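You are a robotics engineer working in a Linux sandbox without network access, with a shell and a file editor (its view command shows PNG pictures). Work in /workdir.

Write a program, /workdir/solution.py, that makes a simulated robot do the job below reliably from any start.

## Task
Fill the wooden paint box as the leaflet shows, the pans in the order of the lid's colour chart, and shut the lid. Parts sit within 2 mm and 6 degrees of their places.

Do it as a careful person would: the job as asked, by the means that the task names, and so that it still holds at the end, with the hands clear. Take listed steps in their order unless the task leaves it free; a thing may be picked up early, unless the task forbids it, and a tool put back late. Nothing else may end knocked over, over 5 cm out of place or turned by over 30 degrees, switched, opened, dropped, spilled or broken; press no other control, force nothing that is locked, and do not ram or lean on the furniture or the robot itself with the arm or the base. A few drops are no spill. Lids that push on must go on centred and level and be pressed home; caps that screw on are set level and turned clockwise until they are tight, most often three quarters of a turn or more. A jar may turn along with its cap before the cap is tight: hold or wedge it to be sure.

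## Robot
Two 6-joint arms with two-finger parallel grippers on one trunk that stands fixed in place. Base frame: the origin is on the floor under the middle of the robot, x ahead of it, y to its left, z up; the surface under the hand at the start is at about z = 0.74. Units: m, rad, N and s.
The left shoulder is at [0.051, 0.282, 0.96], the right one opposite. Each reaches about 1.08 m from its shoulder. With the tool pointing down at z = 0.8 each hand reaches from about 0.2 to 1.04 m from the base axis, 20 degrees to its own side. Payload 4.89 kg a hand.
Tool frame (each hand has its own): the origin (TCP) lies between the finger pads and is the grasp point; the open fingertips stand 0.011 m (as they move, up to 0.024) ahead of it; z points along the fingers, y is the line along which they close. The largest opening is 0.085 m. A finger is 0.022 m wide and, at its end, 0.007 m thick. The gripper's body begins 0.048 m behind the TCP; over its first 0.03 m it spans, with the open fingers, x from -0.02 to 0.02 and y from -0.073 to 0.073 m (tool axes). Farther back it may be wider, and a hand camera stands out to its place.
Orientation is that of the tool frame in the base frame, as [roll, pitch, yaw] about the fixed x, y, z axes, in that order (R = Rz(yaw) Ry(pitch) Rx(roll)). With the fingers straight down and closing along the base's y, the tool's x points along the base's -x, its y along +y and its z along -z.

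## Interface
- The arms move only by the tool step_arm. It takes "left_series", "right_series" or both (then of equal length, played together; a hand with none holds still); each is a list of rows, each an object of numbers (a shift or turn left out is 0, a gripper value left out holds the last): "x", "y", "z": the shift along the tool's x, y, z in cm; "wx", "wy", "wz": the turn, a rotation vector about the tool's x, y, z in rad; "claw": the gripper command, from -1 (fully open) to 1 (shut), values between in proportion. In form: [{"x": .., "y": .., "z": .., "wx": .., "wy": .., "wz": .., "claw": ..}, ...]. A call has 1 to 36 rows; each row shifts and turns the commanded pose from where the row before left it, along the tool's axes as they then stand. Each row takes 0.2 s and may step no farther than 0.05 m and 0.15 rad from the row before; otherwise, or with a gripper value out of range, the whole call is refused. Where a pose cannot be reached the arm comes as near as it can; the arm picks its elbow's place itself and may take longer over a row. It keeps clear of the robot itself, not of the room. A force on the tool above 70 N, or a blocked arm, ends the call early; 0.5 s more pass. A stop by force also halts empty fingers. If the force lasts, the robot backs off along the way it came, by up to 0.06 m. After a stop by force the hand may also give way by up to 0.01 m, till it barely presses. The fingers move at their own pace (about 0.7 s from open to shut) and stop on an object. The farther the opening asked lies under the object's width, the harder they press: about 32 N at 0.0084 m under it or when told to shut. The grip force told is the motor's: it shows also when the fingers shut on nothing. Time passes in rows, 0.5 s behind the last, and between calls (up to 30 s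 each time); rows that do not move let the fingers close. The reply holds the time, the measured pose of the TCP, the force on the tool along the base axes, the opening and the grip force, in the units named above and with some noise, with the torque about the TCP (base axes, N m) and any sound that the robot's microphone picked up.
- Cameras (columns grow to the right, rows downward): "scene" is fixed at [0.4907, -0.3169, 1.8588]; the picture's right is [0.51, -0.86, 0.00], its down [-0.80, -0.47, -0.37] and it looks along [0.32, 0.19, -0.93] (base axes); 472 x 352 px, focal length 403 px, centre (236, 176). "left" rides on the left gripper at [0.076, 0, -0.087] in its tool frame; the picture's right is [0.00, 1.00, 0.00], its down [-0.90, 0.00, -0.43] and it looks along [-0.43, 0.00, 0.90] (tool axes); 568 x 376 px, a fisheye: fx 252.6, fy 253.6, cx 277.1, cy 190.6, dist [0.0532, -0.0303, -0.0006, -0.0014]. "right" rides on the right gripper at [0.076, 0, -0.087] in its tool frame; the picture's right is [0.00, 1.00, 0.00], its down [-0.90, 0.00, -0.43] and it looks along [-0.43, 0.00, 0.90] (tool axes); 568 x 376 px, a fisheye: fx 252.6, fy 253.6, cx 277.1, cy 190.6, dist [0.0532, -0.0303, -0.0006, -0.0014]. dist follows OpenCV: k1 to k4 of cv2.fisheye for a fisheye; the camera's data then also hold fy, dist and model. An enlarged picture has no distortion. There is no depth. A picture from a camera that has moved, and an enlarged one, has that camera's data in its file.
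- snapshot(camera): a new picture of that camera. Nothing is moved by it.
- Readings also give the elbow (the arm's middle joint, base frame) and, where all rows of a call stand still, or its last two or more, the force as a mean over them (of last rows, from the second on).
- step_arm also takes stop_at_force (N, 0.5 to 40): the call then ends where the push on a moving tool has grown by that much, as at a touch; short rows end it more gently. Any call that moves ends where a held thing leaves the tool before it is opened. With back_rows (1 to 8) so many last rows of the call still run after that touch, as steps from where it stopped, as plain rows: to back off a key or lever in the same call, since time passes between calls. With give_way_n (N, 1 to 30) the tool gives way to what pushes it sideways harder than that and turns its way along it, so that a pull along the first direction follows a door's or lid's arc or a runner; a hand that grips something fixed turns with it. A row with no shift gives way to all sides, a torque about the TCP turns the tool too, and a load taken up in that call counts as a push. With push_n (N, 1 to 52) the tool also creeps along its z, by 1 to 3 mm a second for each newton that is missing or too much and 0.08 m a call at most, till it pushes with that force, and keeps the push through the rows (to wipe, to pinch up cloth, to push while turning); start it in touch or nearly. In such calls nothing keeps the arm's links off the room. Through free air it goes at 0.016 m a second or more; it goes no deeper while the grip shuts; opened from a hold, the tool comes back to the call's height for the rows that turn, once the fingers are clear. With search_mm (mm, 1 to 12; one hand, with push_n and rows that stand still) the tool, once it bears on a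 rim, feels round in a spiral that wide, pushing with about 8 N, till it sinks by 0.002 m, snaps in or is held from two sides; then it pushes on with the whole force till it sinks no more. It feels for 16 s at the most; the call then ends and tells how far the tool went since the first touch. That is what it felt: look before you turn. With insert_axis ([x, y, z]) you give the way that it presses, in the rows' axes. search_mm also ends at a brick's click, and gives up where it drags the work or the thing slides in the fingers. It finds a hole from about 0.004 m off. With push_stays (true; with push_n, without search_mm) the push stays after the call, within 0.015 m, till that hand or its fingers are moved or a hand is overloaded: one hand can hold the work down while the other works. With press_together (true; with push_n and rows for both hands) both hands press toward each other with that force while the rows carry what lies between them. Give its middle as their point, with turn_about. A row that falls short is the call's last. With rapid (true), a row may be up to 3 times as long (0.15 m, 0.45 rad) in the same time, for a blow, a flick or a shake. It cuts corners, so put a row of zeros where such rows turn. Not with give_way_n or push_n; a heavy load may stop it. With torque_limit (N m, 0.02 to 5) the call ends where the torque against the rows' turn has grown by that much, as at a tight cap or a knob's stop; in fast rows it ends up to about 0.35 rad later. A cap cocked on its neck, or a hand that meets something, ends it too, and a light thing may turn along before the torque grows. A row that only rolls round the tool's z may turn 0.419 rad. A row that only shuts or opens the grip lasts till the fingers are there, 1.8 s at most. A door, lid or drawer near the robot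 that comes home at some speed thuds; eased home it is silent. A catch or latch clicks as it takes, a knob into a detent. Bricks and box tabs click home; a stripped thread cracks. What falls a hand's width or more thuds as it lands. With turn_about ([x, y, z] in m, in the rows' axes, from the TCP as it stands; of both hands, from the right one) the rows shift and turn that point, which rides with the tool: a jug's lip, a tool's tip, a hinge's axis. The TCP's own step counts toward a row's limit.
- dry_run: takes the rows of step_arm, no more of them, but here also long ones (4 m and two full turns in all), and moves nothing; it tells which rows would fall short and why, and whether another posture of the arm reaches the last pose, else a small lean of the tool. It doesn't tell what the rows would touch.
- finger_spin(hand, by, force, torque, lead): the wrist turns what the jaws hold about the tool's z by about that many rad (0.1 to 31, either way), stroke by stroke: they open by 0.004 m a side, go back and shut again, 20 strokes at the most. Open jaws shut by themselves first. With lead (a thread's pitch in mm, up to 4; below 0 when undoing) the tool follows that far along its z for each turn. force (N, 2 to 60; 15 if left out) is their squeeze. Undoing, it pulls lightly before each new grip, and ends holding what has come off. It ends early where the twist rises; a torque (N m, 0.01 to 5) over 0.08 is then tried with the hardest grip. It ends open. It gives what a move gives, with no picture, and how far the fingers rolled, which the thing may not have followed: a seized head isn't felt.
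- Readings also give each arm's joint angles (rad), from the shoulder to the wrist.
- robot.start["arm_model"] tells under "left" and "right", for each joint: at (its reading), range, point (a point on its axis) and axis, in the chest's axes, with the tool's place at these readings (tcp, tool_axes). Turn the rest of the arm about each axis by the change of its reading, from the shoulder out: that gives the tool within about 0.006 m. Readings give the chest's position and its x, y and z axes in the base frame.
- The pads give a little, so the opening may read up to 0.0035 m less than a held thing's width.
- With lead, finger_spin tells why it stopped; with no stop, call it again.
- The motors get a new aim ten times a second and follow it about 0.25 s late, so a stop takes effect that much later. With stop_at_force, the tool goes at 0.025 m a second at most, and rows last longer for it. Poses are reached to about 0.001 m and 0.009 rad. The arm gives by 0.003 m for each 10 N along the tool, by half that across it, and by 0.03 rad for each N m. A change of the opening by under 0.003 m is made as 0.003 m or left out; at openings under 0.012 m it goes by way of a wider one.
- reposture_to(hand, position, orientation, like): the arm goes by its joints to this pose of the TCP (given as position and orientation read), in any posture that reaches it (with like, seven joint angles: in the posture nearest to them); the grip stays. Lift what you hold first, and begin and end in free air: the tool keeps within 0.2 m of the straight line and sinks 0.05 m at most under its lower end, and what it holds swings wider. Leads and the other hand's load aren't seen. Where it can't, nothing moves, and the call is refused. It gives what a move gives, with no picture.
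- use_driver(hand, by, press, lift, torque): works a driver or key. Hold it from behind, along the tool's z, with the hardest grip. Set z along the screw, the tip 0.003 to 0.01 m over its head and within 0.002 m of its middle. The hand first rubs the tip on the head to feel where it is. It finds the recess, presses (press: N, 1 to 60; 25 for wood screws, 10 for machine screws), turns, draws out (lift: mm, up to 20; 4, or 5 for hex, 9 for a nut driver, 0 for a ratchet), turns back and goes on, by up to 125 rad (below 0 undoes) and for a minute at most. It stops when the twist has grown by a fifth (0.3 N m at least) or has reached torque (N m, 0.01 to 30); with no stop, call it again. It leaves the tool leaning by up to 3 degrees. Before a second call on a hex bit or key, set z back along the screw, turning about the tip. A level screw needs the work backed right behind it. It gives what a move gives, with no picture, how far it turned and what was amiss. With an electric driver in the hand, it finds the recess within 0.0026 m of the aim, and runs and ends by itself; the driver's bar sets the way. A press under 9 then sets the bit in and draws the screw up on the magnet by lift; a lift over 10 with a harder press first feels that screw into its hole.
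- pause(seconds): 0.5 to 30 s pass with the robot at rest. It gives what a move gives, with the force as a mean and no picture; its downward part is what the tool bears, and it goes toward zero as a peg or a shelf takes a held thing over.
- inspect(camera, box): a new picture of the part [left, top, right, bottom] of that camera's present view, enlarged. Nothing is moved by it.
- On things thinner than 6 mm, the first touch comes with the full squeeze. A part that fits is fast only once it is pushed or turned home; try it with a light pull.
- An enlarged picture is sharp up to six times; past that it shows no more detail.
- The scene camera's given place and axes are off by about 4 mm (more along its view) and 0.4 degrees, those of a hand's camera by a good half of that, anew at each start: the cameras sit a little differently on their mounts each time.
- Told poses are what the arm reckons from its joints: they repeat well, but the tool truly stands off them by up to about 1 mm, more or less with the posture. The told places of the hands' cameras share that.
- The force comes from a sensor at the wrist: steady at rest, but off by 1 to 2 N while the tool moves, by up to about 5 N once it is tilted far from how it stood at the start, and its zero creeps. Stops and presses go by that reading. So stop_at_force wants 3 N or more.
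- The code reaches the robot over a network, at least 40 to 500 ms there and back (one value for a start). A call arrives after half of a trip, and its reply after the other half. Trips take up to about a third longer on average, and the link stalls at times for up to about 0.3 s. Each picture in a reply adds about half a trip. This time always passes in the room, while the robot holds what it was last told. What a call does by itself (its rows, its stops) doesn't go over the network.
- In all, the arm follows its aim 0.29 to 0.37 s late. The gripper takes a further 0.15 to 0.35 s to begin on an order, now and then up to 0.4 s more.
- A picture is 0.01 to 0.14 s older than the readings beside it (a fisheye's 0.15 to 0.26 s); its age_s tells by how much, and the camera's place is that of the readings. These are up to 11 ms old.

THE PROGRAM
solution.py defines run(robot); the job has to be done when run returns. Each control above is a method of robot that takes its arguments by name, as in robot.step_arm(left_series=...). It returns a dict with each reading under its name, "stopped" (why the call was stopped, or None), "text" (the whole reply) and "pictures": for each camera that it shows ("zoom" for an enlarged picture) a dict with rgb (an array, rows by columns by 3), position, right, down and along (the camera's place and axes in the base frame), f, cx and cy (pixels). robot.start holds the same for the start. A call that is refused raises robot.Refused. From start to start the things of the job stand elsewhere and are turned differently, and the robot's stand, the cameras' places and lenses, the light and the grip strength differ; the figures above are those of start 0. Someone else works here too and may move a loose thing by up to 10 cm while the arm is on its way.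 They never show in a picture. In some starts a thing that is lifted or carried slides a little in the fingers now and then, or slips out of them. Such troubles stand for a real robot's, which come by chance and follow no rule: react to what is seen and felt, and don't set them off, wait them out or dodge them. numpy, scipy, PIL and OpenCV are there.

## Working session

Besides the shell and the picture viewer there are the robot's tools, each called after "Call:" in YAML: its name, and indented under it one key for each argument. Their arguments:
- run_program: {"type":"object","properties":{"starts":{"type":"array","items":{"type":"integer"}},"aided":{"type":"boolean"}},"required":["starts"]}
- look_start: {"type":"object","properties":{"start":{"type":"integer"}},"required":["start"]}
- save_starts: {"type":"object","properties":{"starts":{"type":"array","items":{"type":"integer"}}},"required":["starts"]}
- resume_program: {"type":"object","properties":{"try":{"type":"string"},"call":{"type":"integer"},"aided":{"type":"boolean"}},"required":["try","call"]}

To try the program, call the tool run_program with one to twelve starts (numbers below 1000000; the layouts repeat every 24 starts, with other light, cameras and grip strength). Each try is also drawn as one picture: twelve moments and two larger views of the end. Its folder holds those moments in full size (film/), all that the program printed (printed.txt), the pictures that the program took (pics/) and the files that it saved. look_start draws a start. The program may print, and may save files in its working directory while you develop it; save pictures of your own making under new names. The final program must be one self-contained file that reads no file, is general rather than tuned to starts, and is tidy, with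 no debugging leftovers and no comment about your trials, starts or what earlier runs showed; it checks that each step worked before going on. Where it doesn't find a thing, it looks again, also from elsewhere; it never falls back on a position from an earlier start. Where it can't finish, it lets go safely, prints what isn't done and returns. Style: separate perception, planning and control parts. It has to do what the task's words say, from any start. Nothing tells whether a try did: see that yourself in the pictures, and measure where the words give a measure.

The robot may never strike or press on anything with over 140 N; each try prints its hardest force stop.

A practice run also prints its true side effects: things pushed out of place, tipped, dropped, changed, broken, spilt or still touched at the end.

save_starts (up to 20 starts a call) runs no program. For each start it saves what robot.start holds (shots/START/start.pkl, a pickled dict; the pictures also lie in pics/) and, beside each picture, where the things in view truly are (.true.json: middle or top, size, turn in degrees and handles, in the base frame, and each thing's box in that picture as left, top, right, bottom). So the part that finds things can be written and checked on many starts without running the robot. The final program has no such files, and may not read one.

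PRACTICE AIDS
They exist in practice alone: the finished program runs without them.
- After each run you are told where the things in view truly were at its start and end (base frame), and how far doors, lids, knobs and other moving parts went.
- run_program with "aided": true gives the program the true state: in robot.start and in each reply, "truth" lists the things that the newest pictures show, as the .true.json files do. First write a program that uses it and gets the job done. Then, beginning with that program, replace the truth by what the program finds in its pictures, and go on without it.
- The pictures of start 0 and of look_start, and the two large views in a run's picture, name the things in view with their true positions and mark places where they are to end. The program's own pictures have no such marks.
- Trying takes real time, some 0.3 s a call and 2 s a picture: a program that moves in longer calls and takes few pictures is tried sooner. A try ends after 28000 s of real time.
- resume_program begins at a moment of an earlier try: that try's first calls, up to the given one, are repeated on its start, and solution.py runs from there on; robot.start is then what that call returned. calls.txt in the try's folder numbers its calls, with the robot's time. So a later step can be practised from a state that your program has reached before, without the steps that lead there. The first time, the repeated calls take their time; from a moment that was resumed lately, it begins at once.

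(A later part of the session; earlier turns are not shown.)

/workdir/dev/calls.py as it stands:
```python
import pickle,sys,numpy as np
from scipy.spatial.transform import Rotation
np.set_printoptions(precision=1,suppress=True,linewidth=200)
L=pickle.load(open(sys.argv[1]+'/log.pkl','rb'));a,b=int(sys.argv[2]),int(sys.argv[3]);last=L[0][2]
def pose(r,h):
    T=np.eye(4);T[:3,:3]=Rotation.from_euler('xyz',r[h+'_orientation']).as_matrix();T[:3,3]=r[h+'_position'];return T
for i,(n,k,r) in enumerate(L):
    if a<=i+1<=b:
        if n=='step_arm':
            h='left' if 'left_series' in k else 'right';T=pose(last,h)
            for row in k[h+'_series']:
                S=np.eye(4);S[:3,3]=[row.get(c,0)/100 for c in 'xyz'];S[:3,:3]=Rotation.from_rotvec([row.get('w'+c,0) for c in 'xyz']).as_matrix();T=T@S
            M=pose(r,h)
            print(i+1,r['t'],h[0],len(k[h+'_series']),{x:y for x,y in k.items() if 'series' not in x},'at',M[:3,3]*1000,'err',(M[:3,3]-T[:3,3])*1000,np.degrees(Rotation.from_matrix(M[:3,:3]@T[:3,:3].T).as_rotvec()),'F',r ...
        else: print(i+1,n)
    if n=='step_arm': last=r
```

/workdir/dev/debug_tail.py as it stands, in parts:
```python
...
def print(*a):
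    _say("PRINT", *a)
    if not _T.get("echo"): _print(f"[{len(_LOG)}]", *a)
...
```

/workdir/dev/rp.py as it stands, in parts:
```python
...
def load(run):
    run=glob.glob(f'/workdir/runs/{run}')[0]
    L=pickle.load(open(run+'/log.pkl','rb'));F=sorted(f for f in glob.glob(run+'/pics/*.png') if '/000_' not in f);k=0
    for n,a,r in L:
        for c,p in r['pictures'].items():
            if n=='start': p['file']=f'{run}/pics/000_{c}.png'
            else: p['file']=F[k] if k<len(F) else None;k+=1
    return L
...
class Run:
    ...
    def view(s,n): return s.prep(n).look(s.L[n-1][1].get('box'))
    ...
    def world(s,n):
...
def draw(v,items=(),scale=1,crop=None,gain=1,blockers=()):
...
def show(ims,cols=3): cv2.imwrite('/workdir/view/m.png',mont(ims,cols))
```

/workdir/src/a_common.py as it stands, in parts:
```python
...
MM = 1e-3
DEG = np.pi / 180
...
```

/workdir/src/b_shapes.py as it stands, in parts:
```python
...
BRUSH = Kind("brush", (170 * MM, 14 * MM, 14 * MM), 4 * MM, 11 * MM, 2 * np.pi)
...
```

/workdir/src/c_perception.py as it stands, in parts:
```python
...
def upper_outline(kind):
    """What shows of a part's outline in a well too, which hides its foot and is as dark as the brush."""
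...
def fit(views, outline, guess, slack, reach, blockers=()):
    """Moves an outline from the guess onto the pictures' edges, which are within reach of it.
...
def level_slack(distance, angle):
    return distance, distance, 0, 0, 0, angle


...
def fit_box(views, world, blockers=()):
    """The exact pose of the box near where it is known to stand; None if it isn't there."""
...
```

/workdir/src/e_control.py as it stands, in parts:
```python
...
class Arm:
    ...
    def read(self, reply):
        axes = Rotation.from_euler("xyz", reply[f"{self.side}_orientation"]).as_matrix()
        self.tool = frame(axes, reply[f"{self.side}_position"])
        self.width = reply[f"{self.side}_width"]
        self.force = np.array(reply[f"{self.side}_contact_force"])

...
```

Call:
run_program:
  starts: [3,4,7,10,11,12,14,19]
  aided: true

```text
start 3: the program ran to its end; ended at 536 s after 246 calls; force stops 0; side effects: none; picture: runs/012_start3/film.png
truly, at the start (base frame, m): wooden paint box middle [0.687, 0.058, 0.751], turned 5.0 degrees; large green pan middle [0.793, 0.221, 0.748], turned 49.0 degrees; large red pan middle [0.659, 0.232, 0.748], turned -144.0 degrees; large blue pan middle [0.793, 0.308, 0.748], turned -145.0 degrees; large yellow pan middle [0.621, 0.392, 0.748], turned 96.0 degrees; large black pan middle [0.874, 0.375, 0.748], turned -13.0 degrees; large pink pan middle [1.021, 0.225, 0.748], turned -9.0 degrees; large brown pan middle [0.978, 0.023, 0.748], turned -170.0 degrees; large teal pan middle [0.641, -0.101, 0.748], turned -110.0 degrees; large orange pan middle [0.859, -0.041, 0.748], turned 176.0 degrees; large purple pan middle [0.753, -0.313, 0.748], turned -22.0 degrees; steel water cup middle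 [0.651, -0.219, 0.751], turned 113.0 degrees; white wax block middle [0.708, 0.361, 0.747], turned 73.0 degrees; travel brush middle [0.768, -0.172, 0.747], turned 170.0 degrees; paint box lid middle [0.674, 0.202, 0.824], turned to 125.0 degrees (shut 0.0, open 125.0)
truly, at the end (base frame, m): wooden paint box middle [0.687, 0.058, 0.751], turned 5.0 degrees; large green pan middle [0.658, 0.042, 0.763], turned 5.0 degrees; large black pan middle [0.72, 0.047, 0.763], turned 5.0 degrees; large brown pan middle [0.689, 0.044, 0.763], turned 5.0 degrees; steel water cup middle [0.766, 0.111, 0.761], turned -167.0 degrees; white wax block middle [0.77, 0.052, 0.764], turned 5.0 degrees; travel brush middle [0.692, -0.004, 0.765], turned -109.0 degrees
truly, parts that move: paint box lid turns from 0 (shut) to 125 (open) degrees: 125 at the start, -0 to 125 on the way, -0 at the end
[186] Trying again: the fingers didn't get the wax block.
[188] Trying again: the wax block isn't where it was.
[247] The box is filled and shut.
cpu 51s sim 536s calls 247

start 4: the program ran to its end; ended at 648 s after 277 calls; force stops 0; side effects: none; picture: runs/012_start4/film.png
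truly, at the start (base frame, m): wooden paint box middle [0.882, -0.095, 0.751], turned 3.0 degrees; large green pan middle [0.57, 0.205, 0.748], turned -79.0 degrees; large red pan middle [0.779, 0.063, 0.748], turned 82.0 degrees; large blue pan middle [0.639, 0.155, 0.748], turned -96.0 degrees; large yellow pan middle [0.954, 0.044, 0.748], turned -27.0 degrees; large black pan middle [0.815, 0.175, 0.748], turned -145.0 degrees; large pink pan middle [0.687, -0.149, 0.748], turned 147.0 degrees; large brown pan middle [0.72, -0.232, 0.748], turned -180.0 degrees; large teal pan middle [0.551, -0.204, 0.748], turned 35.0 degrees; large orange pan middle [0.624, -0.292, 0.748], turned 22.0 degrees; large purple pan middle [0.781, -0.451, 0.748], turned 51.0 degrees; steel water cup middle [0.705, -0.407, 0.751], turned 95.0 degrees; white wax block middle [0.629, 0.031, 0.747], turned 117.0 degrees; travel brush middle [0.801, -0.297, 0.747], turned 146.0 degrees; paint box lid middle [0.875, 0.049, 0.824], turned to 125.0 degrees (shut 0.0, open 125.0)
truly, at the end (base frame, m): wooden paint box middle [0.881, -0.096, 0.751], turned 3.0 degrees; large green pan middle [0.852, -0.111, 0.763], turned -177.0 degrees; large black pan middle [0.914, -0.108, 0.763], turned -178.0 degrees; large brown pan middle [0.883, -0.109, 0.763], turned -178.0 degrees; steel water cup middle [0.962, -0.045, 0.761], turned 143.0 degrees; white wax block middle [0.965, -0.105, 0.764], turned -177.0 degrees; travel brush middle [0.884, -0.157, 0.765], turned -111.0 degrees
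truly, parts that move: paint box lid turns from 0 (shut) to 125 (open) degrees: 125 at the start, -0 to 125 on the way, -0 at the end
[190] Trying again: the black pan isn't where it was.
[249] Trying again: the brush doesn't sit well.
[278] The box is filled and shut.
cpu 60s sim 648s calls 278

start 7: the program ran to its end; ended at 584 s after 256 calls; force stops 0; side effects: none; picture: runs/012_start7/film.png
truly, at the start (base frame, m): wooden paint box middle [0.78, 0.008, 0.751], turned 0.0 degrees; large green pan middle [0.853, -0.129, 0.748], turned -48.0 degrees; large red pan middle [0.771, 0.209, 0.748], turned 36.0 degrees; large blue pan middle [0.829, 0.272, 0.748], turned 40.0 degrees; large yellow pan middle [0.943, -0.009, 0.748], turned -92.0 degrees; large black pan middle [0.933, 0.146, 0.748], turned -103.0 degrees; large pink pan middle [0.576, 0.219, 0.748], turned -101.0 degrees; large brown pan middle [0.623, -0.119, 0.748], turned -91.0 degrees; large teal pan middle [0.696, -0.202, 0.748], turned 144.0 degrees; large orange pan middle [0.824, -0.334, 0.748], turned 31.0 degrees; large purple pan middle [0.852, -0.439, 0.748], turned -47.0 degrees; steel water cup middle [0.695, -0.34, 0.751], turned -59.0 degrees; white wax block middle [0.847, -0.223, 0.747], turned 10.0 degrees; travel brush middle [0.942, -0.268, 0.747], turned 157.0 degrees; paint box lid middle [0.781, 0.153, 0.824], turned to 125.0 degrees (shut 0.0, open 125.0)
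truly, at the end (base frame, m): wooden paint box middle [0.78, 0.008, 0.751], turned 0.0 degrees; large green pan middle [0.751, -0.006, 0.763], turned 0.0 degrees; large black pan middle [0.813, -0.006, 0.763], turned 179.0 degrees; large brown pan middle [0.781, -0.006, 0.763], turned 0.0 degrees; travel brush middle [0.78, -0.054, 0.765], turned -115.0 degrees
truly, parts that move: paint box lid turns from 0 (shut) to 125 (open) degrees: 125 at the start, -0 to 125 on the way, -0 at the end
[231] Trying again: the brush doesn't sit well.
[237] Trying again: no hand gets at the brush.
[257] The box is filled and shut.
cpu 102s sim 584s calls 257

start 10: the program ran to its end; ended at 541 s after 254 calls; force stops 0; side effects: none; picture: runs/012_start10/film.png
truly, at the start (base frame, m): wooden paint box middle [0.913, 0.057, 0.751], turned -9.0 degrees; large green pan middle [0.712, -0.035, 0.748], turned 154.0 degrees; large red pan middle [0.689, 0.173, 0.748], turned -52.0 degrees; large blue pan middle [0.911, 0.207, 0.748], turned 77.0 degrees; large yellow pan middle [0.564, 0.052, 0.748], turned -136.0 degrees; large black pan middle [0.8, 0.256, 0.748], turned -132.0 degrees; large pink pan middle [0.675, 0.261, 0.748], turned -159.0 degrees; large brown pan middle [0.755, -0.275, 0.748], turned -84.0 degrees; large teal pan middle [0.579, -0.035, 0.748], turned 120.0 degrees; large orange pan middle [0.616, -0.214, 0.748], turned -151.0 degrees; large purple pan middle [0.634, 0.022, 0.748], turned -108.0 degrees; steel water cup middle [0.75, -0.143, 0.751], turned 148.0 degrees; white wax block middle [0.61, -0.092, 0.747], turned -10.0 degrees; travel brush middle [0.848, -0.184, 0.747], turned 137.0 degrees; paint box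 lid middle [0.936, 0.199, 0.824], turned to 125.0 degrees (shut 0.0, open 125.0)
truly, at the end (base frame, m): wooden paint box middle [0.913, 0.057, 0.751], turned -9.0 degrees; large green pan middle [0.88, 0.047, 0.763], turned 171.0 degrees; large black pan middle [0.942, 0.038, 0.763], turned 171.0 degrees; large brown pan middle [0.911, 0.043, 0.763], turned -9.0 degrees; steel water cup middle [1.002, 0.088, 0.761], turned 155.0 degrees; white wax block middle [0.992, 0.029, 0.764], turned -10.0 degrees; travel brush middle [0.903, -0.005, 0.765], turned -123.0 degrees
truly, parts that move: paint box lid turns from 0 (shut) to 125 (open) degrees: 125 at the start, -0 to 125 on the way, -0 at the end
[255] The box is filled and shut.
cpu 57s sim 542s calls 255

start 11: the program ran to its end; ended at 676 s after 293 calls; force stops 0; side effects: none; picture: runs/012_start11/film.png
truly, at the start (base frame, m): wooden paint box middle [0.747, -0.164, 0.751], turned -80.0 degrees; large green pan middle [0.649, 0.181, 0.748], turned -77.0 degrees; large red pan middle [0.875, 0.014, 0.748], turned -105.0 degrees; large blue pan middle [0.82, 0.076, 0.748], turned 78.0 degrees; large yellow pan middle [0.96, -0.035, 0.748], turned -68.0 degrees; large black pan middle [0.909, 0.085, 0.748], turned 1.0 degrees; large pink pan middle [0.855, 0.189, 0.748], turned -50.0 degrees; large orange pan middle [0.864, -0.523, 0.748], turned 7.0 degrees; large purple pan middle [0.755, -0.37, 0.748], turned 7.0 degrees; steel water cup middle [0.711, -0.448, 0.751], turned -64.0 degrees; white wax block middle [1.034, 0.035, 0.747], turned -22.0 degrees; travel brush middle [0.909, -0.379, 0.747], turned 174.0 degrees; paint box lid middle [0.889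, -0.139, 0.824], turned to 125.0 degrees (shut 0.0, open 125.0)
truly, at the end (base frame, m): wooden paint box middle [0.744, -0.163, 0.751], turned -79.0 degrees; large green pan middle [0.725, -0.137, 0.763], turned -79.0 degrees; large red pan middle [0.785, -0.125, 0.763], turned -79.0 degrees; large blue pan middle [0.713, -0.076, 0.763], turned 101.0 degrees; large yellow pan middle [0.774, -0.064, 0.763], turned -79.0 degrees; large black pan middle [0.736, -0.197, 0.763], turned -79.0 degrees; large pink pan middle [0.791, -0.155, 0.763], turned -79.0 degrees; large brown pan middle [0.73, -0.167, 0.763], turned -79.0 degrees; large teal pan middle [0.719, -0.106, 0.763], turned 101.0 degrees; large orange pan middle [0.78, -0.095, 0.763], turned 100.0 degrees; large purple pan middle [0.797, -0.185, 0.763], turned -79.0 degrees; steel water cup middle [0.804, -0.236, 0.761], turned -35.0 degrees; white wax block middle [0.746, -0.248, 0.764], turned -79.0 degrees; travel brush middle [0.683, -0.174, 0.765], turned 166.0 degrees
truly, parts that move: paint box lid turns from 0 (shut) to 125 (open) degrees: 125 at the start, -0 to 125 on the way, -0 at the end
[294] The box is filled and shut.
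cpu 70s sim 676s calls 294

start 12: the program ran to its end; ended at 591 s after 262 calls; force stops 0; side effects: none; picture: runs/012_start12/film.png
truly, at the start (base frame, m): wooden paint box middle [0.784, -0.016, 0.751], turned -88.0 degrees; large green pan middle [0.578, 0.062, 0.748], turned 97.0 degrees; large blue pan middle [0.851, 0.161, 0.748], turned 74.0 degrees; large yellow pan middle [0.753, 0.301, 0.748], turned 55.0 degrees; large black pan middle [0.621, 0.289, 0.748], turned -132.0 degrees; large pink pan middle [0.826, 0.327, 0.748], turned -30.0 degrees; large brown pan middle [0.696, -0.174, 0.748], turned 0.0 degrees; large teal pan middle [0.602, -0.259, 0.748], turned -149.0 degrees; large orange pan middle [0.654, 0.086, 0.748], turned 119.0 degrees; large purple pan middle [0.565, -0.101, 0.748], turned 78.0 degrees; steel water cup middle [0.721, -0.438, 0.751], turned 26.0 degrees; white wax block middle [0.888, 0.265, 0.747], turned -62.0 degrees; travel brush middle [0.84, -0.299, 0.747], turned 147.0 degrees; paint box lid middle [0.928, -0.012, 0.824], turned to 125.0 degrees (shut 0.0, open 125.0)
truly, at the end (base frame, m): wooden paint box middle [0.785, -0.013, 0.751], turned -88.0 degrees; large green pan middle [0.77, 0.016, 0.763], turned 92.0 degrees; large red pan middle [0.832, 0.018, 0.763], turned 92.0 degrees; large blue pan middle [0.769, 0.078, 0.763], turned -89.0 degrees; large black pan middle [0.772, -0.046, 0.763], turned 91.0 degrees; large brown pan middle [0.772, -0.015, 0.763], turned 92.0 degrees; large teal pan middle [0.769, 0.047, 0.763], turned -88.0 degrees; large orange pan middle [0.831, 0.049, 0.763], turned 92.0 degrees; steel water cup middle [0.834, -0.095, 0.761], turned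 49.0 degrees; white wax block middle [0.773, -0.097, 0.764], turned -89.0 degrees; travel brush middle [0.724, -0.014, 0.765], turned 157.0 degrees
truly, parts that move: paint box lid turns from 0 (shut) to 125 (open) degrees: 125 at the start, -0 to 125 on the way, -0 at the end
[218] Trying again: a part slipped out of the fingers.
[263] The box is filled and shut.
cpu 53s sim 591s calls 263

start 14: the program ran to its end; ended at 603 s after 254 calls; force stops 0; side effects: none; picture: runs/012_start14/film.png
truly, at the start (base frame, m): wooden paint box middle [0.92, -0.113, 0.751], turned 12.0 degrees; large green pan middle [0.728, 0.015, 0.748], turned 152.0 degrees; large red pan middle [0.816, 0.148, 0.748], turned -1.0 degrees; large blue pan middle [0.936, 0.03, 0.748], turned 115.0 degrees; large yellow pan middle [0.849, 0.051, 0.748], turned -132.0 degrees; large black pan middle [0.733, 0.122, 0.748], turned 60.0 degrees; large pink pan middle [0.57, -0.02, 0.748], turned -90.0 degrees; large brown pan middle [0.632, -0.156, 0.748], turned -61.0 degrees; large teal pan middle [0.721, -0.311, 0.748], turned -56.0 degrees; large orange pan middle [0.734, -0.2, 0.748], turned -14.0 degrees; large purple pan middle [0.577, -0.406, 0.748], turned -15.0 degrees; steel water cup middle [0.686, -0.498, 0.751], turned 17.0 degrees; white wax block middle [0.759, 0.183, 0.747], turned -175.0 degrees; travel brush middle [0.794, -0.363, 0.747], turned 139.0 degrees; paint box lid middle [0.89, 0.028, 0.824], turned to 125.0 degrees (shut 0.0, open 125.0)
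truly, at the end (base frame, m): wooden paint box middle [0.92, -0.115, 0.751], turned 12.0 degrees; large green pan middle [0.894, -0.135, 0.763], turned 12.0 degrees; large red pan middle [0.881, -0.074, 0.763], turned 12.0 degrees; large blue pan middle [0.833, -0.148, 0.763], turned -168.0 degrees; large yellow pan middle [0.82, -0.087, 0.763], turned -168.0 degrees; large black pan middle [0.954, -0.122, 0.763], turned 12.0 degrees; large pink pan middle [0.911, -0.068, 0.763], turned -168.0 degrees; large brown pan middle [0.924, -0.129, 0.763], turned 12.0 degrees; large teal pan middle [0.864, -0.142, 0.763], turned 12.0 degrees; large orange pan middle [0.85, -0.081, 0.763], turned 12.0 degrees; large purple pan middle [0.941, -0.061, 0.763], turned 12.0 degrees; steel water cup middle [0.992, -0.053, 0.761], turned 58.0 degrees; white wax block middle [1.004, -0.112, 0.764], turned -168.0 degrees; travel brush middle [0.932, -0.176, 0.765], turned -102.0 degrees
truly, parts that move: paint box lid turns from 0 (shut) to 125 (open) degrees: 125 at the start, -0 to 125 on the way, -0 at the end
[224] Trying again: the brush isn't where it was.
[255] The box is filled and shut.
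cpu 60s sim 603s calls 255

start 19: the program ran to its end; ended at 572 s after 244 calls; force stops 0; side effects: none; picture: runs/012_start19/film.png
truly, at the start (base frame, m): wooden paint box middle [0.707, -0.227, 0.751], turned -168.0 degrees; large green pan middle [0.578, -0.065, 0.748], turned 76.0 degrees; large red pan middle [0.922, 0.069, 0.748], turned 34.0 degrees; large blue pan middle [0.691, 0.148, 0.748], turned -37.0 degrees; large yellow pan middle [0.91, 0.007, 0.748], turned 139.0 degrees; large black pan middle [0.842, 0.004, 0.748], turned 125.0 degrees; large pink pan middle [0.881, 0.198, 0.748], turned 55.0 degrees; large brown pan middle [1.001, -0.289, 0.748], turned 45.0 degrees; large orange pan middle [0.73, -0.018, 0.748], turned 48.0 degrees; large purple pan middle [0.881, -0.103, 0.748], turned 108.0 degrees; steel water cup middle [0.892, -0.25, 0.751], turned 83.0 degrees; white wax block middle [0.791, -0.067, 0.747], turned -102.0 degrees; travel brush middle [0.925, -0.434, 0.747], turned 179.0 degrees; paint box lid middle [0.737, -0.369, 0.824], turned to 125.0 degrees (shut 0.0, open 125.0)
truly, at the end (base frame, m): wooden paint box middle [0.705, -0.235, 0.751], turned -169.0 degrees; large green pan middle [0.732, -0.215, 0.763], turned 11.0 degrees; large red pan middle [0.744, -0.275, 0.763], turned 11.0 degrees; large blue pan middle [0.792, -0.202, 0.763], turned 11.0 degrees; large yellow pan middle [0.805, -0.263, 0.763], turned -169.0 degrees; large black pan middle [0.671, -0.227, 0.763], turned -168.0 degrees; large pink pan middle [0.714, -0.281, 0.763], turned 11.0 degrees; large brown pan middle [0.701, -0.221, 0.763], turned 11.0 degrees; large teal pan middle [0.762, -0.208, 0.763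], turned -168.0 degrees; large orange pan middle [0.774, -0.269, 0.763], turned 11.0 degrees; large purple pan middle [0.683, -0.287, 0.763], turned -169.0 degrees; white wax block middle [0.621, -0.237, 0.764], turned -168.0 degrees; travel brush middle [0.692, -0.174, 0.765], turned 101.0 degrees; paint box lid middle [0.705, -0.234, 0.775], turned to -0.0 degrees (shut 0.0, open 125.0)
truly, parts that move: paint box lid turns from 0 (shut) to 125 (open) degrees: 125 at the start, -0 to 125 on the way, -0 at the end
[213] Trying again: a part slipped out of the fingers.
[245] The box is filled and shut.
cpu 45s sim 572s calls 245
```

```bash
cd /workdir; for d in runs/012_*; do echo == $d wiggles $(grep -c wiggle_down $d/trace.txt); awk '/PICK brush/{f=1} f' $d/trace.txt | grep -E "brush|fit_held|fallen|lid_angle|heard" | grep -v "distinct.*;" | cut -c1-125; done
```

```text
== runs/012_start10 wiggles 0
[228 472s] PICK brush right tilt 15 w14 o26 
[235 485s] fit_held sup 0.83 0.82 max 0.83 (0.0 0.0 1.2 | -0.0 0.4 -0.0)
[241 492s] fit_seated brush True sup 0.68 (0.7 -0.2 0.0 | 0.0 0.0 0.6) true [ 0.  -0.8  0. ]
[243 499s] fit_seated brush True sup 0.94 (0.5 2.4 0.0 | 0.0 0.0 -1.3) true [ 0.1 -0.8  0. ]
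[249 526s] heard: click
[251 528s] lid_angle 1.4942989327244889 sup 0.98 0.98 max 0.98
== runs/012_start11 wiggles 1
[268 616s] PICK brush right tilt 0 w14 o26 
[275 628s] fit_held sup 0.60 0.59 max 0.60 (-0.0 -0.0 0.4 | -0.0 0.1 -0.0)
[281 636s] fit_seated brush True sup 0.75 (-0.6 0.1 0.0 | 0.0 -0.0 -0.3) true [-0.7  0.   0. ]
[283 639s] fit_seated brush True sup 0.97 (-0.8 -0.0 0.0 | 0.0 0.0 -0.1) true [-0.7  0.   0. ]
[288 661s] heard: click
[290 664s] lid_angle 0.7620054649957534 sup 0.91 0.91 max 0.91
== runs/012_start12 wiggles 1
[237 528s] PICK brush right tilt 0 w14 o26 
[244 540s] fit_held sup 0.85 0.85 max 0.85 (-0.0 -0.1 -0.0 | -0.0 -0.1 -0.2)
[250 548s] fit_seated brush True sup 0.87 (-1.0 0.9 0.0 | -0.0 0.0 -0.5) true [0.4 1.  0. ]
[252 552s] fit_seated brush True sup 0.95 (-0.4 2.3 -0.0 | 0.0 -0.0 -1.3) true [0.4 1.  0. ]
[257 576s] heard: click
[259 578s] lid_angle 0.10616783812773718 sup 0.98 1.00 max 1.00
== runs/012_start14 wiggles 2
[229 528s] PICK brush right tilt 25 w14 o26 
[236 545s] fit_held sup 0.46 0.46 max 0.46 (-0.0 -0.0 0.0 | -0.0 -0.8 -0.3)
[242 554s] fit_seated brush True sup 0.68 (-0.5 0.4 0.0 | 0.0 0.0 0.2) true [-0.9 -0.2  0. ]
[244 561s] fit_seated brush True sup 0.84 (-1.4 0.6 -0.0 | 0.0 0.0 -0.1) true [-0.9 -0.2  0. ]
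[249 587s] heard: click
[251 590s] lid_angle 0.8352481971132021 sup 1.00 1.00 max 1.00
== runs/012_start19 wiggles 4
[208 483s] PICK brush right tilt 0 w14 o26 
[214 498s] SEARCH brush [ 0.966 -0.315  0.83 ]
[216 501s] distinct brush 970.1,-329.0,747.0@-82.0 q527
[219 506s] distinct brush 969.5,-329.0,747.0@-81.7 q201
[219 506s] PICK brush right tilt 5 w14 o26 
[226 522s] fit_held sup 0.62 0.63 max 0.63 (0.0 -0.1 -0.1 | -0.0 0.2 -0.3)
[232 531s] fit_seated brush True sup 0.57 (0.0 0.6 0.0 | -0.0 0.0 -0.2) true [ 0.8 -0.4  0. ]
[234 534s] fit_seated brush True sup 0.90 (0.5 0.9 -0.0 | -0.0 -0.0 -0.4) true [ 0.8 -0.4  0. ]
[239 557s] heard: click
[241 559s] lid_angle -0.4377791620980592 sup 0.96 0.96 max 0.96
== runs/012_start3 wiggles 0
[220 471s] PICK brush right tilt 0 w14 o26 
[227 483s] fit_held sup 0.67 0.68 max 0.68 (-0.1 0.1 0.6 | -0.0 0.5 0.0)
[233 490s] fit_seated brush True sup 0.71 (-1.0 -0.2 0.0 | 0.0 -0.0 0.2) true [-0.5 -0.2  0. ]
[235 494s] fit_seated brush True sup 0.79 (0.0 0.5 -0.0 | 0.0 0.0 -0.2) true [-0.4 -0.2  0. ]
[241 521s] heard: click
[243 524s] lid_angle 0.9277185790044207 sup 1.00 1.00 max 1.00
== runs/012_start4 wiggles 2
[235 546s] PICK brush right tilt 0 w14 o26 
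[242 560s] fit_held sup 0.83 0.83 max 0.83 (-0.1 0.0 -0.4 | 0.0 -0.3 -0.2)
[249 578s] fit_seated brush True sup 0.74 (2.9 0.7 -0.0 | 0.0 0.0 -2.6) true [ 2.7 -2.2  0. ]
[249 578s] PRINT Trying again: the brush doesn't sit well.
[252 582s] distinct brush 887.6,-161.1,765.0@3.3 q301
[252 582s] PICK brush right tilt 0 w14 o20 
[259 593s] fit_held sup 0.71 0.71 max 0.71 (-0.1 0.0 1.1 | -0.0 0.6 -0.2)
[265 602s] fit_seated brush True sup 0.79 (-0.4 -0.1 -0.0 | 0.0 0.0 0.4) true [-0.1  0.9  0. ]
[267 608s] fit_seated brush True sup 0.81 (-0.1 0.9 -0.0 | -0.0 0.0 -0.0) true [-0.1  0.9  0. ]
[272 632s] heard: click
[274 635s] lid_angle 0.9628436432413581 sup 1.00 1.00 max 1.00
== runs/012_start7 wiggles 0
[218 444s] PICK brush right tilt 5 w14 o26 
[225 455s] fit_held sup 0.85 0.85 max 0.86 (-0.1 0.0 1.2 | -0.0 0.4 -0.0)
[231 464s] fit_seated brush False sup 0.51 (-0.3 -0.2 0.0 | 0.0 0.0 0.3) true [0.3 0.  0. ]
[231 464s] PRINT Trying again: the brush doesn't sit well.
[231 464s] SEARCH brush [ 0.78  -0.053  0.765]
[237 477s] find_fallen sup 0.92 0.87 max 0.92 779.8,-54.3,763.9@0.4 tilt 8
[237 477s] PRINT Trying again: no hand gets at the brush.
[237 477s] SEARCH brush [ 0.78  -0.054  0.764]
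[243 518s] find_fallen sup 0.87 0.61 max 0.87 779.3,-53.0,766.2@-0.5 tilt 1
[245 540s] fit_seated brush True sup 1.00 (-0.2 -0.1 -0.0 | 0.0 0.0 0.1) true [0.4 0.  0. ]
[251 569s] heard: click
[253 572s] lid_angle -0.056306764127542715 sup 0.96 0.96 max 0.97
```

```bash
cd /workdir && export OMP_NUM_THREADS=1 OPENBLAS_NUM_THREADS=1 && python3 dev/calls.py runs/012_start4 240 247 | cut -c1-250 | sed 's/insert_axis.*}//'; grep wiggle runs/012_start4/trace.txt | cut -c1-250; cat > /tmp/v.py <<'EOF'
exec(open('dev/rp.py').read())
top=[];bot=[]
for run,n in (('012_start7',231),('012_start4',249),('012_start19',232),('012_start10',241)):
    R=Run(run);W=R.world(n);p=W.parts[-1];V=[R.view(n-1),R.view(n)]
    b=fit_box(V,W)
    f=fit(V,upper_outline(BRUSH),b@p.seat,level_slack(3*MM,4*DEG),2.5*MM);print(f.support)
    top.append(draw(V[0],[(upper_outline(BRUSH),f.pose)],1,None,1.4)[:,84:484]);bot.append(draw(V[1],[(upper_outline(BRUSH),f.pose)],1,None,1.4)[:,84:484])
show(top+bot,4)
EOF
python3 /tmp/v.py
```

```text
240 560.1 r 20 {} at [ 885.3 -158.1  814.3] err [0.3 0.3 0.7] [ 0.  -0.2 -0.4] F [-0.2, 0.4, -1.5] w 0.0141 27.7 
241 inspect
242 inspect
243 563.2 r 5 {} at [ 884.6 -159.1  793.8] err [ 0.1 -0.5 -0.2] [-0.2  0.   0.2] F [-0.1, -0.7, -0.8] w 0.0141 27.4 
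244 565.4 r 6 {'stop_at_force': 8} at [ 884.3 -158.2  788.8] err [-0.2  0.4  1.8] [-0.1  0.3  0.2] F [1.0, 0.0, 1.8] w 0.0141 27.7 
245 575.0 r 3 {'push_n': 10, 'search_mm': 3, ' at [ 886.1 -161.7  787.5] err [ 1.8 -3.5 -1.3] [ 0.8 -0.6  0.3] F [-0.6, 0.5, -0.5] w 0.0141 28.4 row 3 (
246 576.6 r 1 {} at [ 887.1 -161.8  787.8] err [ 1.  -0.1  0.3] [ 0.1  0.  -0.1] F [0.6, 0.0, -0.9] w 0.0218 0.1 
247 578.5 r 5 {} at [ 886.8 -161.8  814.8] err [-0.3  0.  -1. ] [0. 0. 0.] F [0.4, 0.2, -1.4] w 0.0218 0.0 
[77 197s] wiggle_down the right tool went since the first touch: [-0.002, -0.0021, 0.0003] / stopped in row 3 (right hand): it sank and bears again, or is held from two sides; the commanded pose is now the measured one
[245 575s] wiggle_down the right tool went since the first touch: [0.002, -0.0037, 0.0] / stopped in row 3 (right hand): it sank and bears again, or is held from two sides; the commanded pose is now the measured one
0.509090909090909
0.7027027027027027
0.5689655172413793
0.6842105263157895
```

View /workdir/view/m.png

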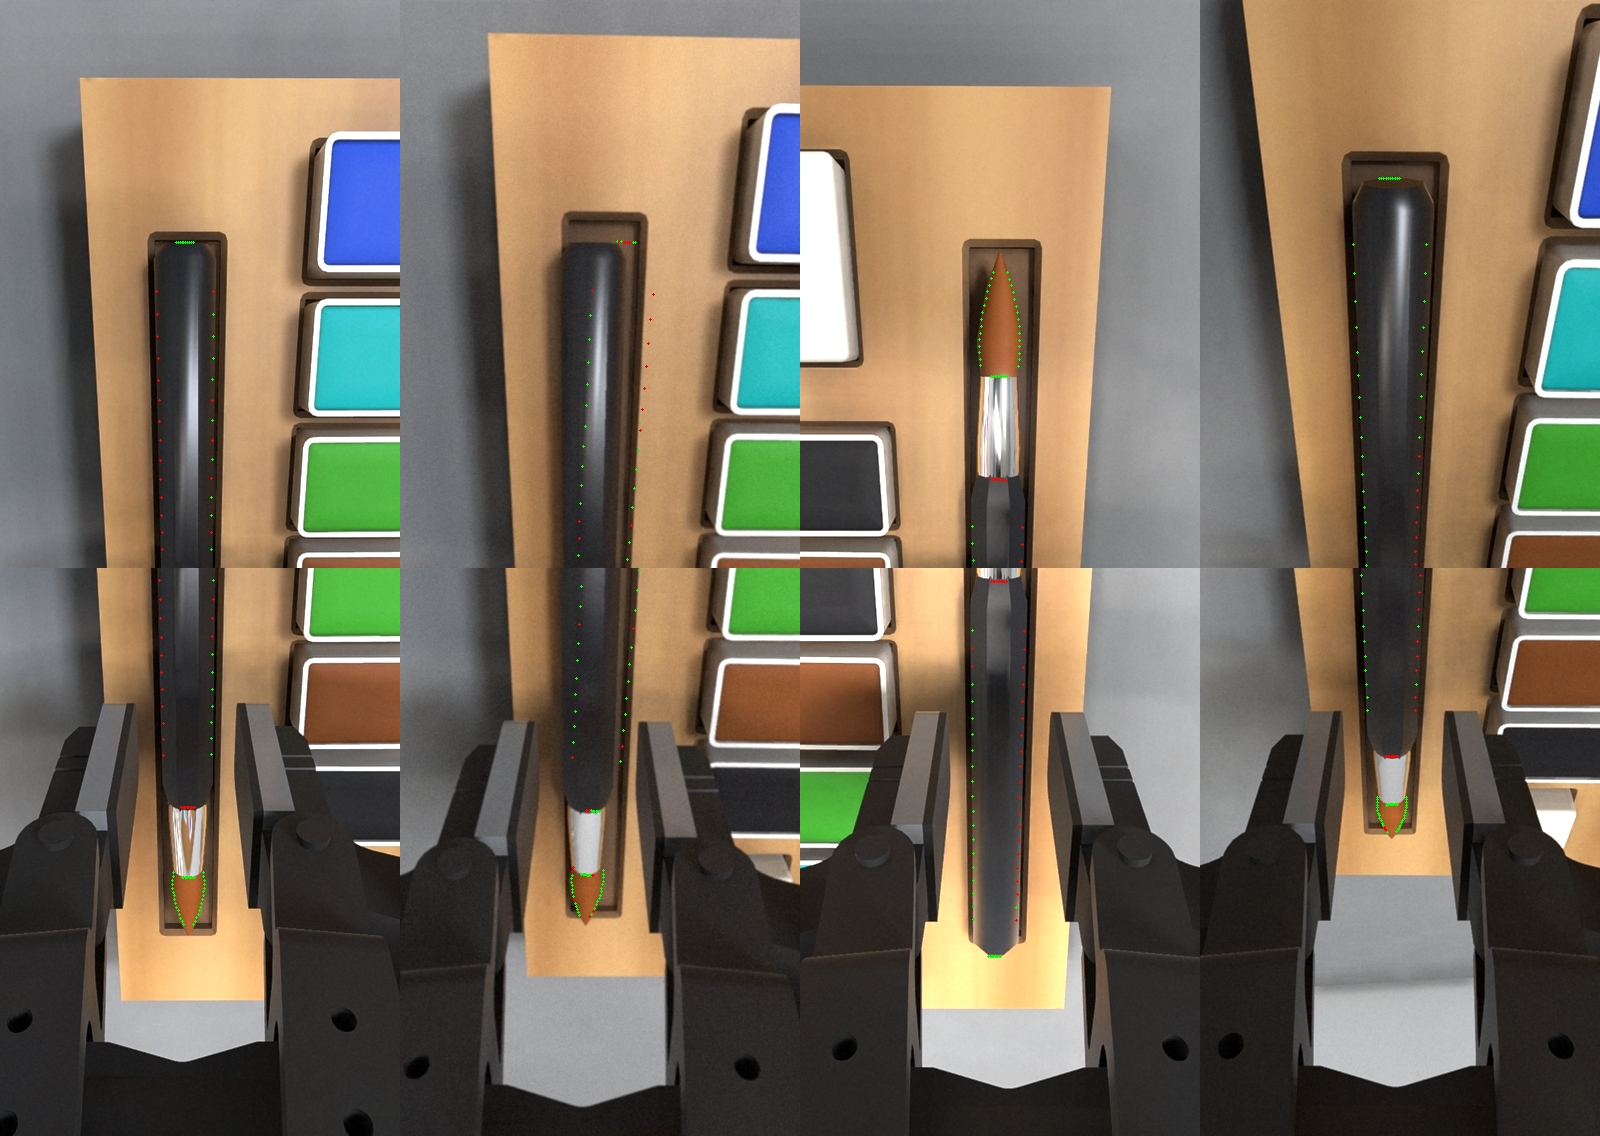

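```bash
cd /workdir && export OMP_NUM_THREADS=1 OPENBLAS_NUM_THREADS=1 && cat > dev/t5.py <<'EOF'
"""Insertion statistics: python3 dev/t5.py RUNS"""
import pickle,sys,re,numpy as np
from scipy.spatial.transform import Rotation
np.set_printoptions(precision=1,suppress=True,linewidth=200)
def pose(r,h):
    T=np.eye(4);T[:3,:3]=Rotation.from_euler('xyz',r[h+'_orientation']).as_matrix();T[:3,3]=r[h+'_position'];return T
for run in sys.argv[1:]:
    L=pickle.load(open(run+'/log.pkl','rb'));tr=[(int(l[1:].split()[0]),l.split('] ',1)[1]) for l in open(run+'/trace.txt').read().split('\n') if l.startswith('[')]
    last=L[0][2];print('==',run)
    for i,(n,k,r) in enumerate(L):
        if n=='step_arm':
            if k.get('stop_at_force')==8:
                h='left' if 'left_series' in k else 'right';T=pose(last,h);F0=np.array(last[h+'_contact_force'])
                for row in k[h+'_series']:
                    S=np.eye(4);S[:3,3]=[row.get(c,0)/100 for c in 'xyz'];S[:3,:3]=Rotation.from_rotvec([row.get('w'+c,0) for c in 'xyz']).as_matrix();T=T@S
                M=pose(r,h);y=T[:3,1];A=np.array([np.cross(y,[0,0,-1]),y,[0,0,1]])
                pk=[t for c,t in tr if c<=i and t.startswith('PICK')][-1].split()
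                bx=[t for c,t in tr if c<=i and t.startswith('fit_box')][-1].split()[-1];bx2=([t for c,t in tr if c>i and t.startswith('fit_box')]+[bx])[0].split()[-1]
                b1,b2=(np.array([float(v) for v in re.split('[,@]',b)[:3]]) for b in (bx,bx2))
                hd=[t for c,t in tr if c<=i and t.startswith('fit_held')][-1].split('(')[1].split()
                s=f"{pk[1][:4]} {h[0]} t{np.degrees(np.arcsin(-T[2,0])):3.0f} rise{b1[2]-762:4.1f} hz{hd[2]:>4} p{hd[5]:>4} err{A@(M-T)[:3,3]*1000} F{A@(r[h+'_contact_force']-F0)}"
                if 'search_mm' in L[i+1][1]: s+=f" WIG {A@((pose(L[i+1][2],h)-T)[:3,3]*1000-(b2-b1))}"
                print(s)
            last=r
EOF
python3 dev/t5.py runs/012_start19 runs/012_start14 runs/012_start4; python3 dev/t5.py runs/012_start1[12] | grep WIG
```

```text
== runs/012_start19
yell r t 25 rise 0.1 hz-0.1 p-0.1 err[-0.2  0.1  0.5] F[-1.   0.3  3.3]
oran r t -0 rise-0.1 hz-0.1 p-0.3 err[ 0.1 -0.4  1. ] F[ 0.1  0.2 -1.2]
red r t 20 rise-0.3 hz 0.2 p-0.0 err[-0.4  0.3  4.9] F[ 0.5  0.5 -1.4] WIG [ 0.1 -0.1  0.2]
pink l t 25 rise-0.5 hz 0.4 p 0.3 err[ 0.1 -0.7  4.7] F[2.1 1.7 7.1] WIG [ 1.2 -0.3  1.3]
purp r t  0 rise 0.0 hz-0.4 p 0.2 err[-0.2  0.1 -0.2] F[-0.8  0.5 -0.2]
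blue r t -0 rise-0.3 hz 0.1 p 0.1 err[-0.1 -0.3  4.8] F[ 0.5 -0.2 -0.6] WIG [ 1.  -1.2  1.1]
teal r t -1 rise-0.6 hz-3.3 p-0.7 err[0.1 0.2 4.9] F[ 0.  -0.1 -0.1] WIG [0.  0.5 0.8]
gree r t -1 rise-0.2 hz-2.5 p-0.2 err[ 0.2 -0.2  0.6] F[ 0.3 -0.1  1.2]
brow r t 15 rise-0.3 hz 0.2 p-0.1 err[ 0.3 -0.2  0.3] F[ 0.6 -0.9  1.5]
blac r t -0 rise-0.1 hz 0.2 p 0.1 err[-0.1 -0.1  0.3] F[ 0.1  0.7 -1. ]
wax r t  0 rise 0.1 hz 0.1 p 0.3 err[-0.6 -0.1 -0.2] F[-0.   0.7  1.6]
wate r t -0 rise 0.3 hz 0.1 p 0.0 err[-0.2  0.4  0.3] F[-0.4  0.3  1.4]
brus r t -5 rise-0.4 hz-0.1 p 0.2 err[ 0.3 -0.7 -0.1] F[ 0.3 -0.4 -0.1]
== runs/012_start14
yell r t -1 rise-1.0 hz 0.3 p-0.4 err[0.3 0.4 0.6] F[-0.3 -0.2  1.3]
oran r t -0 rise-1.1 hz-0.0 p 0.5 err[0.4 0.1 0.3] F[ 0.5 -0.2  0.5]
red r t 15 rise-0.8 hz-0.3 p 0.1 err[-0.2  0.3  0.5] F[-0.1 -0.5  2.4]
pink r t 10 rise-0.8 hz-0.2 p-0.1 err[-0.2  0.   4. ] F[-0.3  0.4 -0.9] WIG [-0.2  0.   0.2]
purp r t 15 rise-1.0 hz-0.3 p 0.4 err[-0.2  0.  -0. ] F[-0.5  0.1 -0.1]
blue r t -1 rise-0.6 hz-0.5 p 0.3 err[-0.1 -0.2  0.5] F[ 0.1 -0.1  0.2]
teal r t -0 rise-1.0 hz-0.4 p 0.3 err[-0.4 -0.3  0.2] F[-0.   0.1  0. ]
gree r t -1 rise-1.3 hz-0.2 p-0.3 err[-0.3  0.6  4.8] F[ 3.1 -0.7  6.4] WIG [ 0.4 -0.3  0.2]
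brow r t  5 rise-1.4 hz-0.1 p 0.4 err[ 0.1 -0.2 -0.1] F[ 0.3  0.2 -0.1]
blac r t 35 rise-1.3 hz 0.1 p-0.2 err[-0.3 -0.   0.4] F[-0.1 -0.1  0.7]
wax r t 25 rise-1.1 hz-0.3 p-0.0 err[-0.3 -0.3  0.3] F[-0.9 -0.2  0.2]
wate r t 24 rise-1.0 hz-0.1 p-1.4 err[-0. -0.  0.] F[-0.  -0.1  0.2]
brus r t 24 rise-1.3 hz 0.0 p-0.8 err[ 0.5 -0.6  0.9] F[-0.6  0.4  2.5]
== runs/012_start4
yell l t  0 rise-0.3 hz-0.2 p-0.0 err[0.2 0.2 0.4] F[-0.3 -0.3  1.9]
oran r t -0 rise-0.2 hz-0.5 p-0.2 err[-0.3  0.2  6.5] F[1.5 0.1 0.2] WIG [ 0.6 -1.1  2.9]
oran r t -0 rise-0.2 hz-3.1 p-0.3 err[-0.4  0.   0.2] F[ 0.  -0.3 -0.6]
red r t  0 rise-0.2 hz-0.2 p 0.0 err[0.  0.2 0.9] F[ 0.2 -0.8 -0.7]
pink r t  5 rise-0.2 hz-0.1 p-0.2 err[ 0.1 -0.   0.4] F[-0.  -1.   0.6]
purp r t 10 rise-0.3 hz 0.3 p 0.0 err[0.  0.1 0.6] F[ 0.2 -0.4  2.4]
blue r t -0 rise-0.3 hz-0.3 p-0.1 err[0.1 0.  0.2] F[ 0.4 -0.3  0.2]
teal r t -0 rise-0.2 hz-0.2 p-0.0 err[-0.1 -0.1  0.6] F[-0.1 -1.6 -0.3]
gree r t -0 rise-0.1 hz-0.3 p-0.2 err[-0.   0.2  0.3] F[-0.5  0.6  0.2]
brow r t -0 rise-0.2 hz-0.6 p 0.1 err[0.1 0.2 0.1] F[0.3 0.  0.4]
blac r t 35 rise-0.1 hz-0.2 p 0.1 err[-0.6 -0.6  0.6] F[-0.5  0.3  0.8]
wax r t 15 rise-0.4 hz 0.2 p 0.0 err[-0.5  0.2  0.4] F[-0.4 -0.4  2. ]
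wate r t 19 rise 0.0 hz-0.1 p-0.9 err[0.1 0.3 0.9] F[ 3.4 -0.7  0.9]
brus r t -0 rise-0.1 hz-0.4 p-0.3 err[0.2 0.4 1.8] F[-1.1  0.6  2.6] WIG [-1.8 -3.3  0.6]
brus r t  0 rise-0.3 hz 1.1 p 0.6 err[0.3 0.2 1.1] F[-0.4  0.6  3.3]
yell l t  0 rise-0.2 hz-0.4 p-0.0 err[-0.4  0.5  4.8] F[-0.1  0.1  1.4] WIG [ 1.3 -1.4  0.2]
pink l t  0 rise-0.5 hz-2.1 p 0.2 err[ 0.2 -0.1  5. ] F[ 0.6 -0.1 -0.6] WIG [ 0.8 -0.1  0.7]
```

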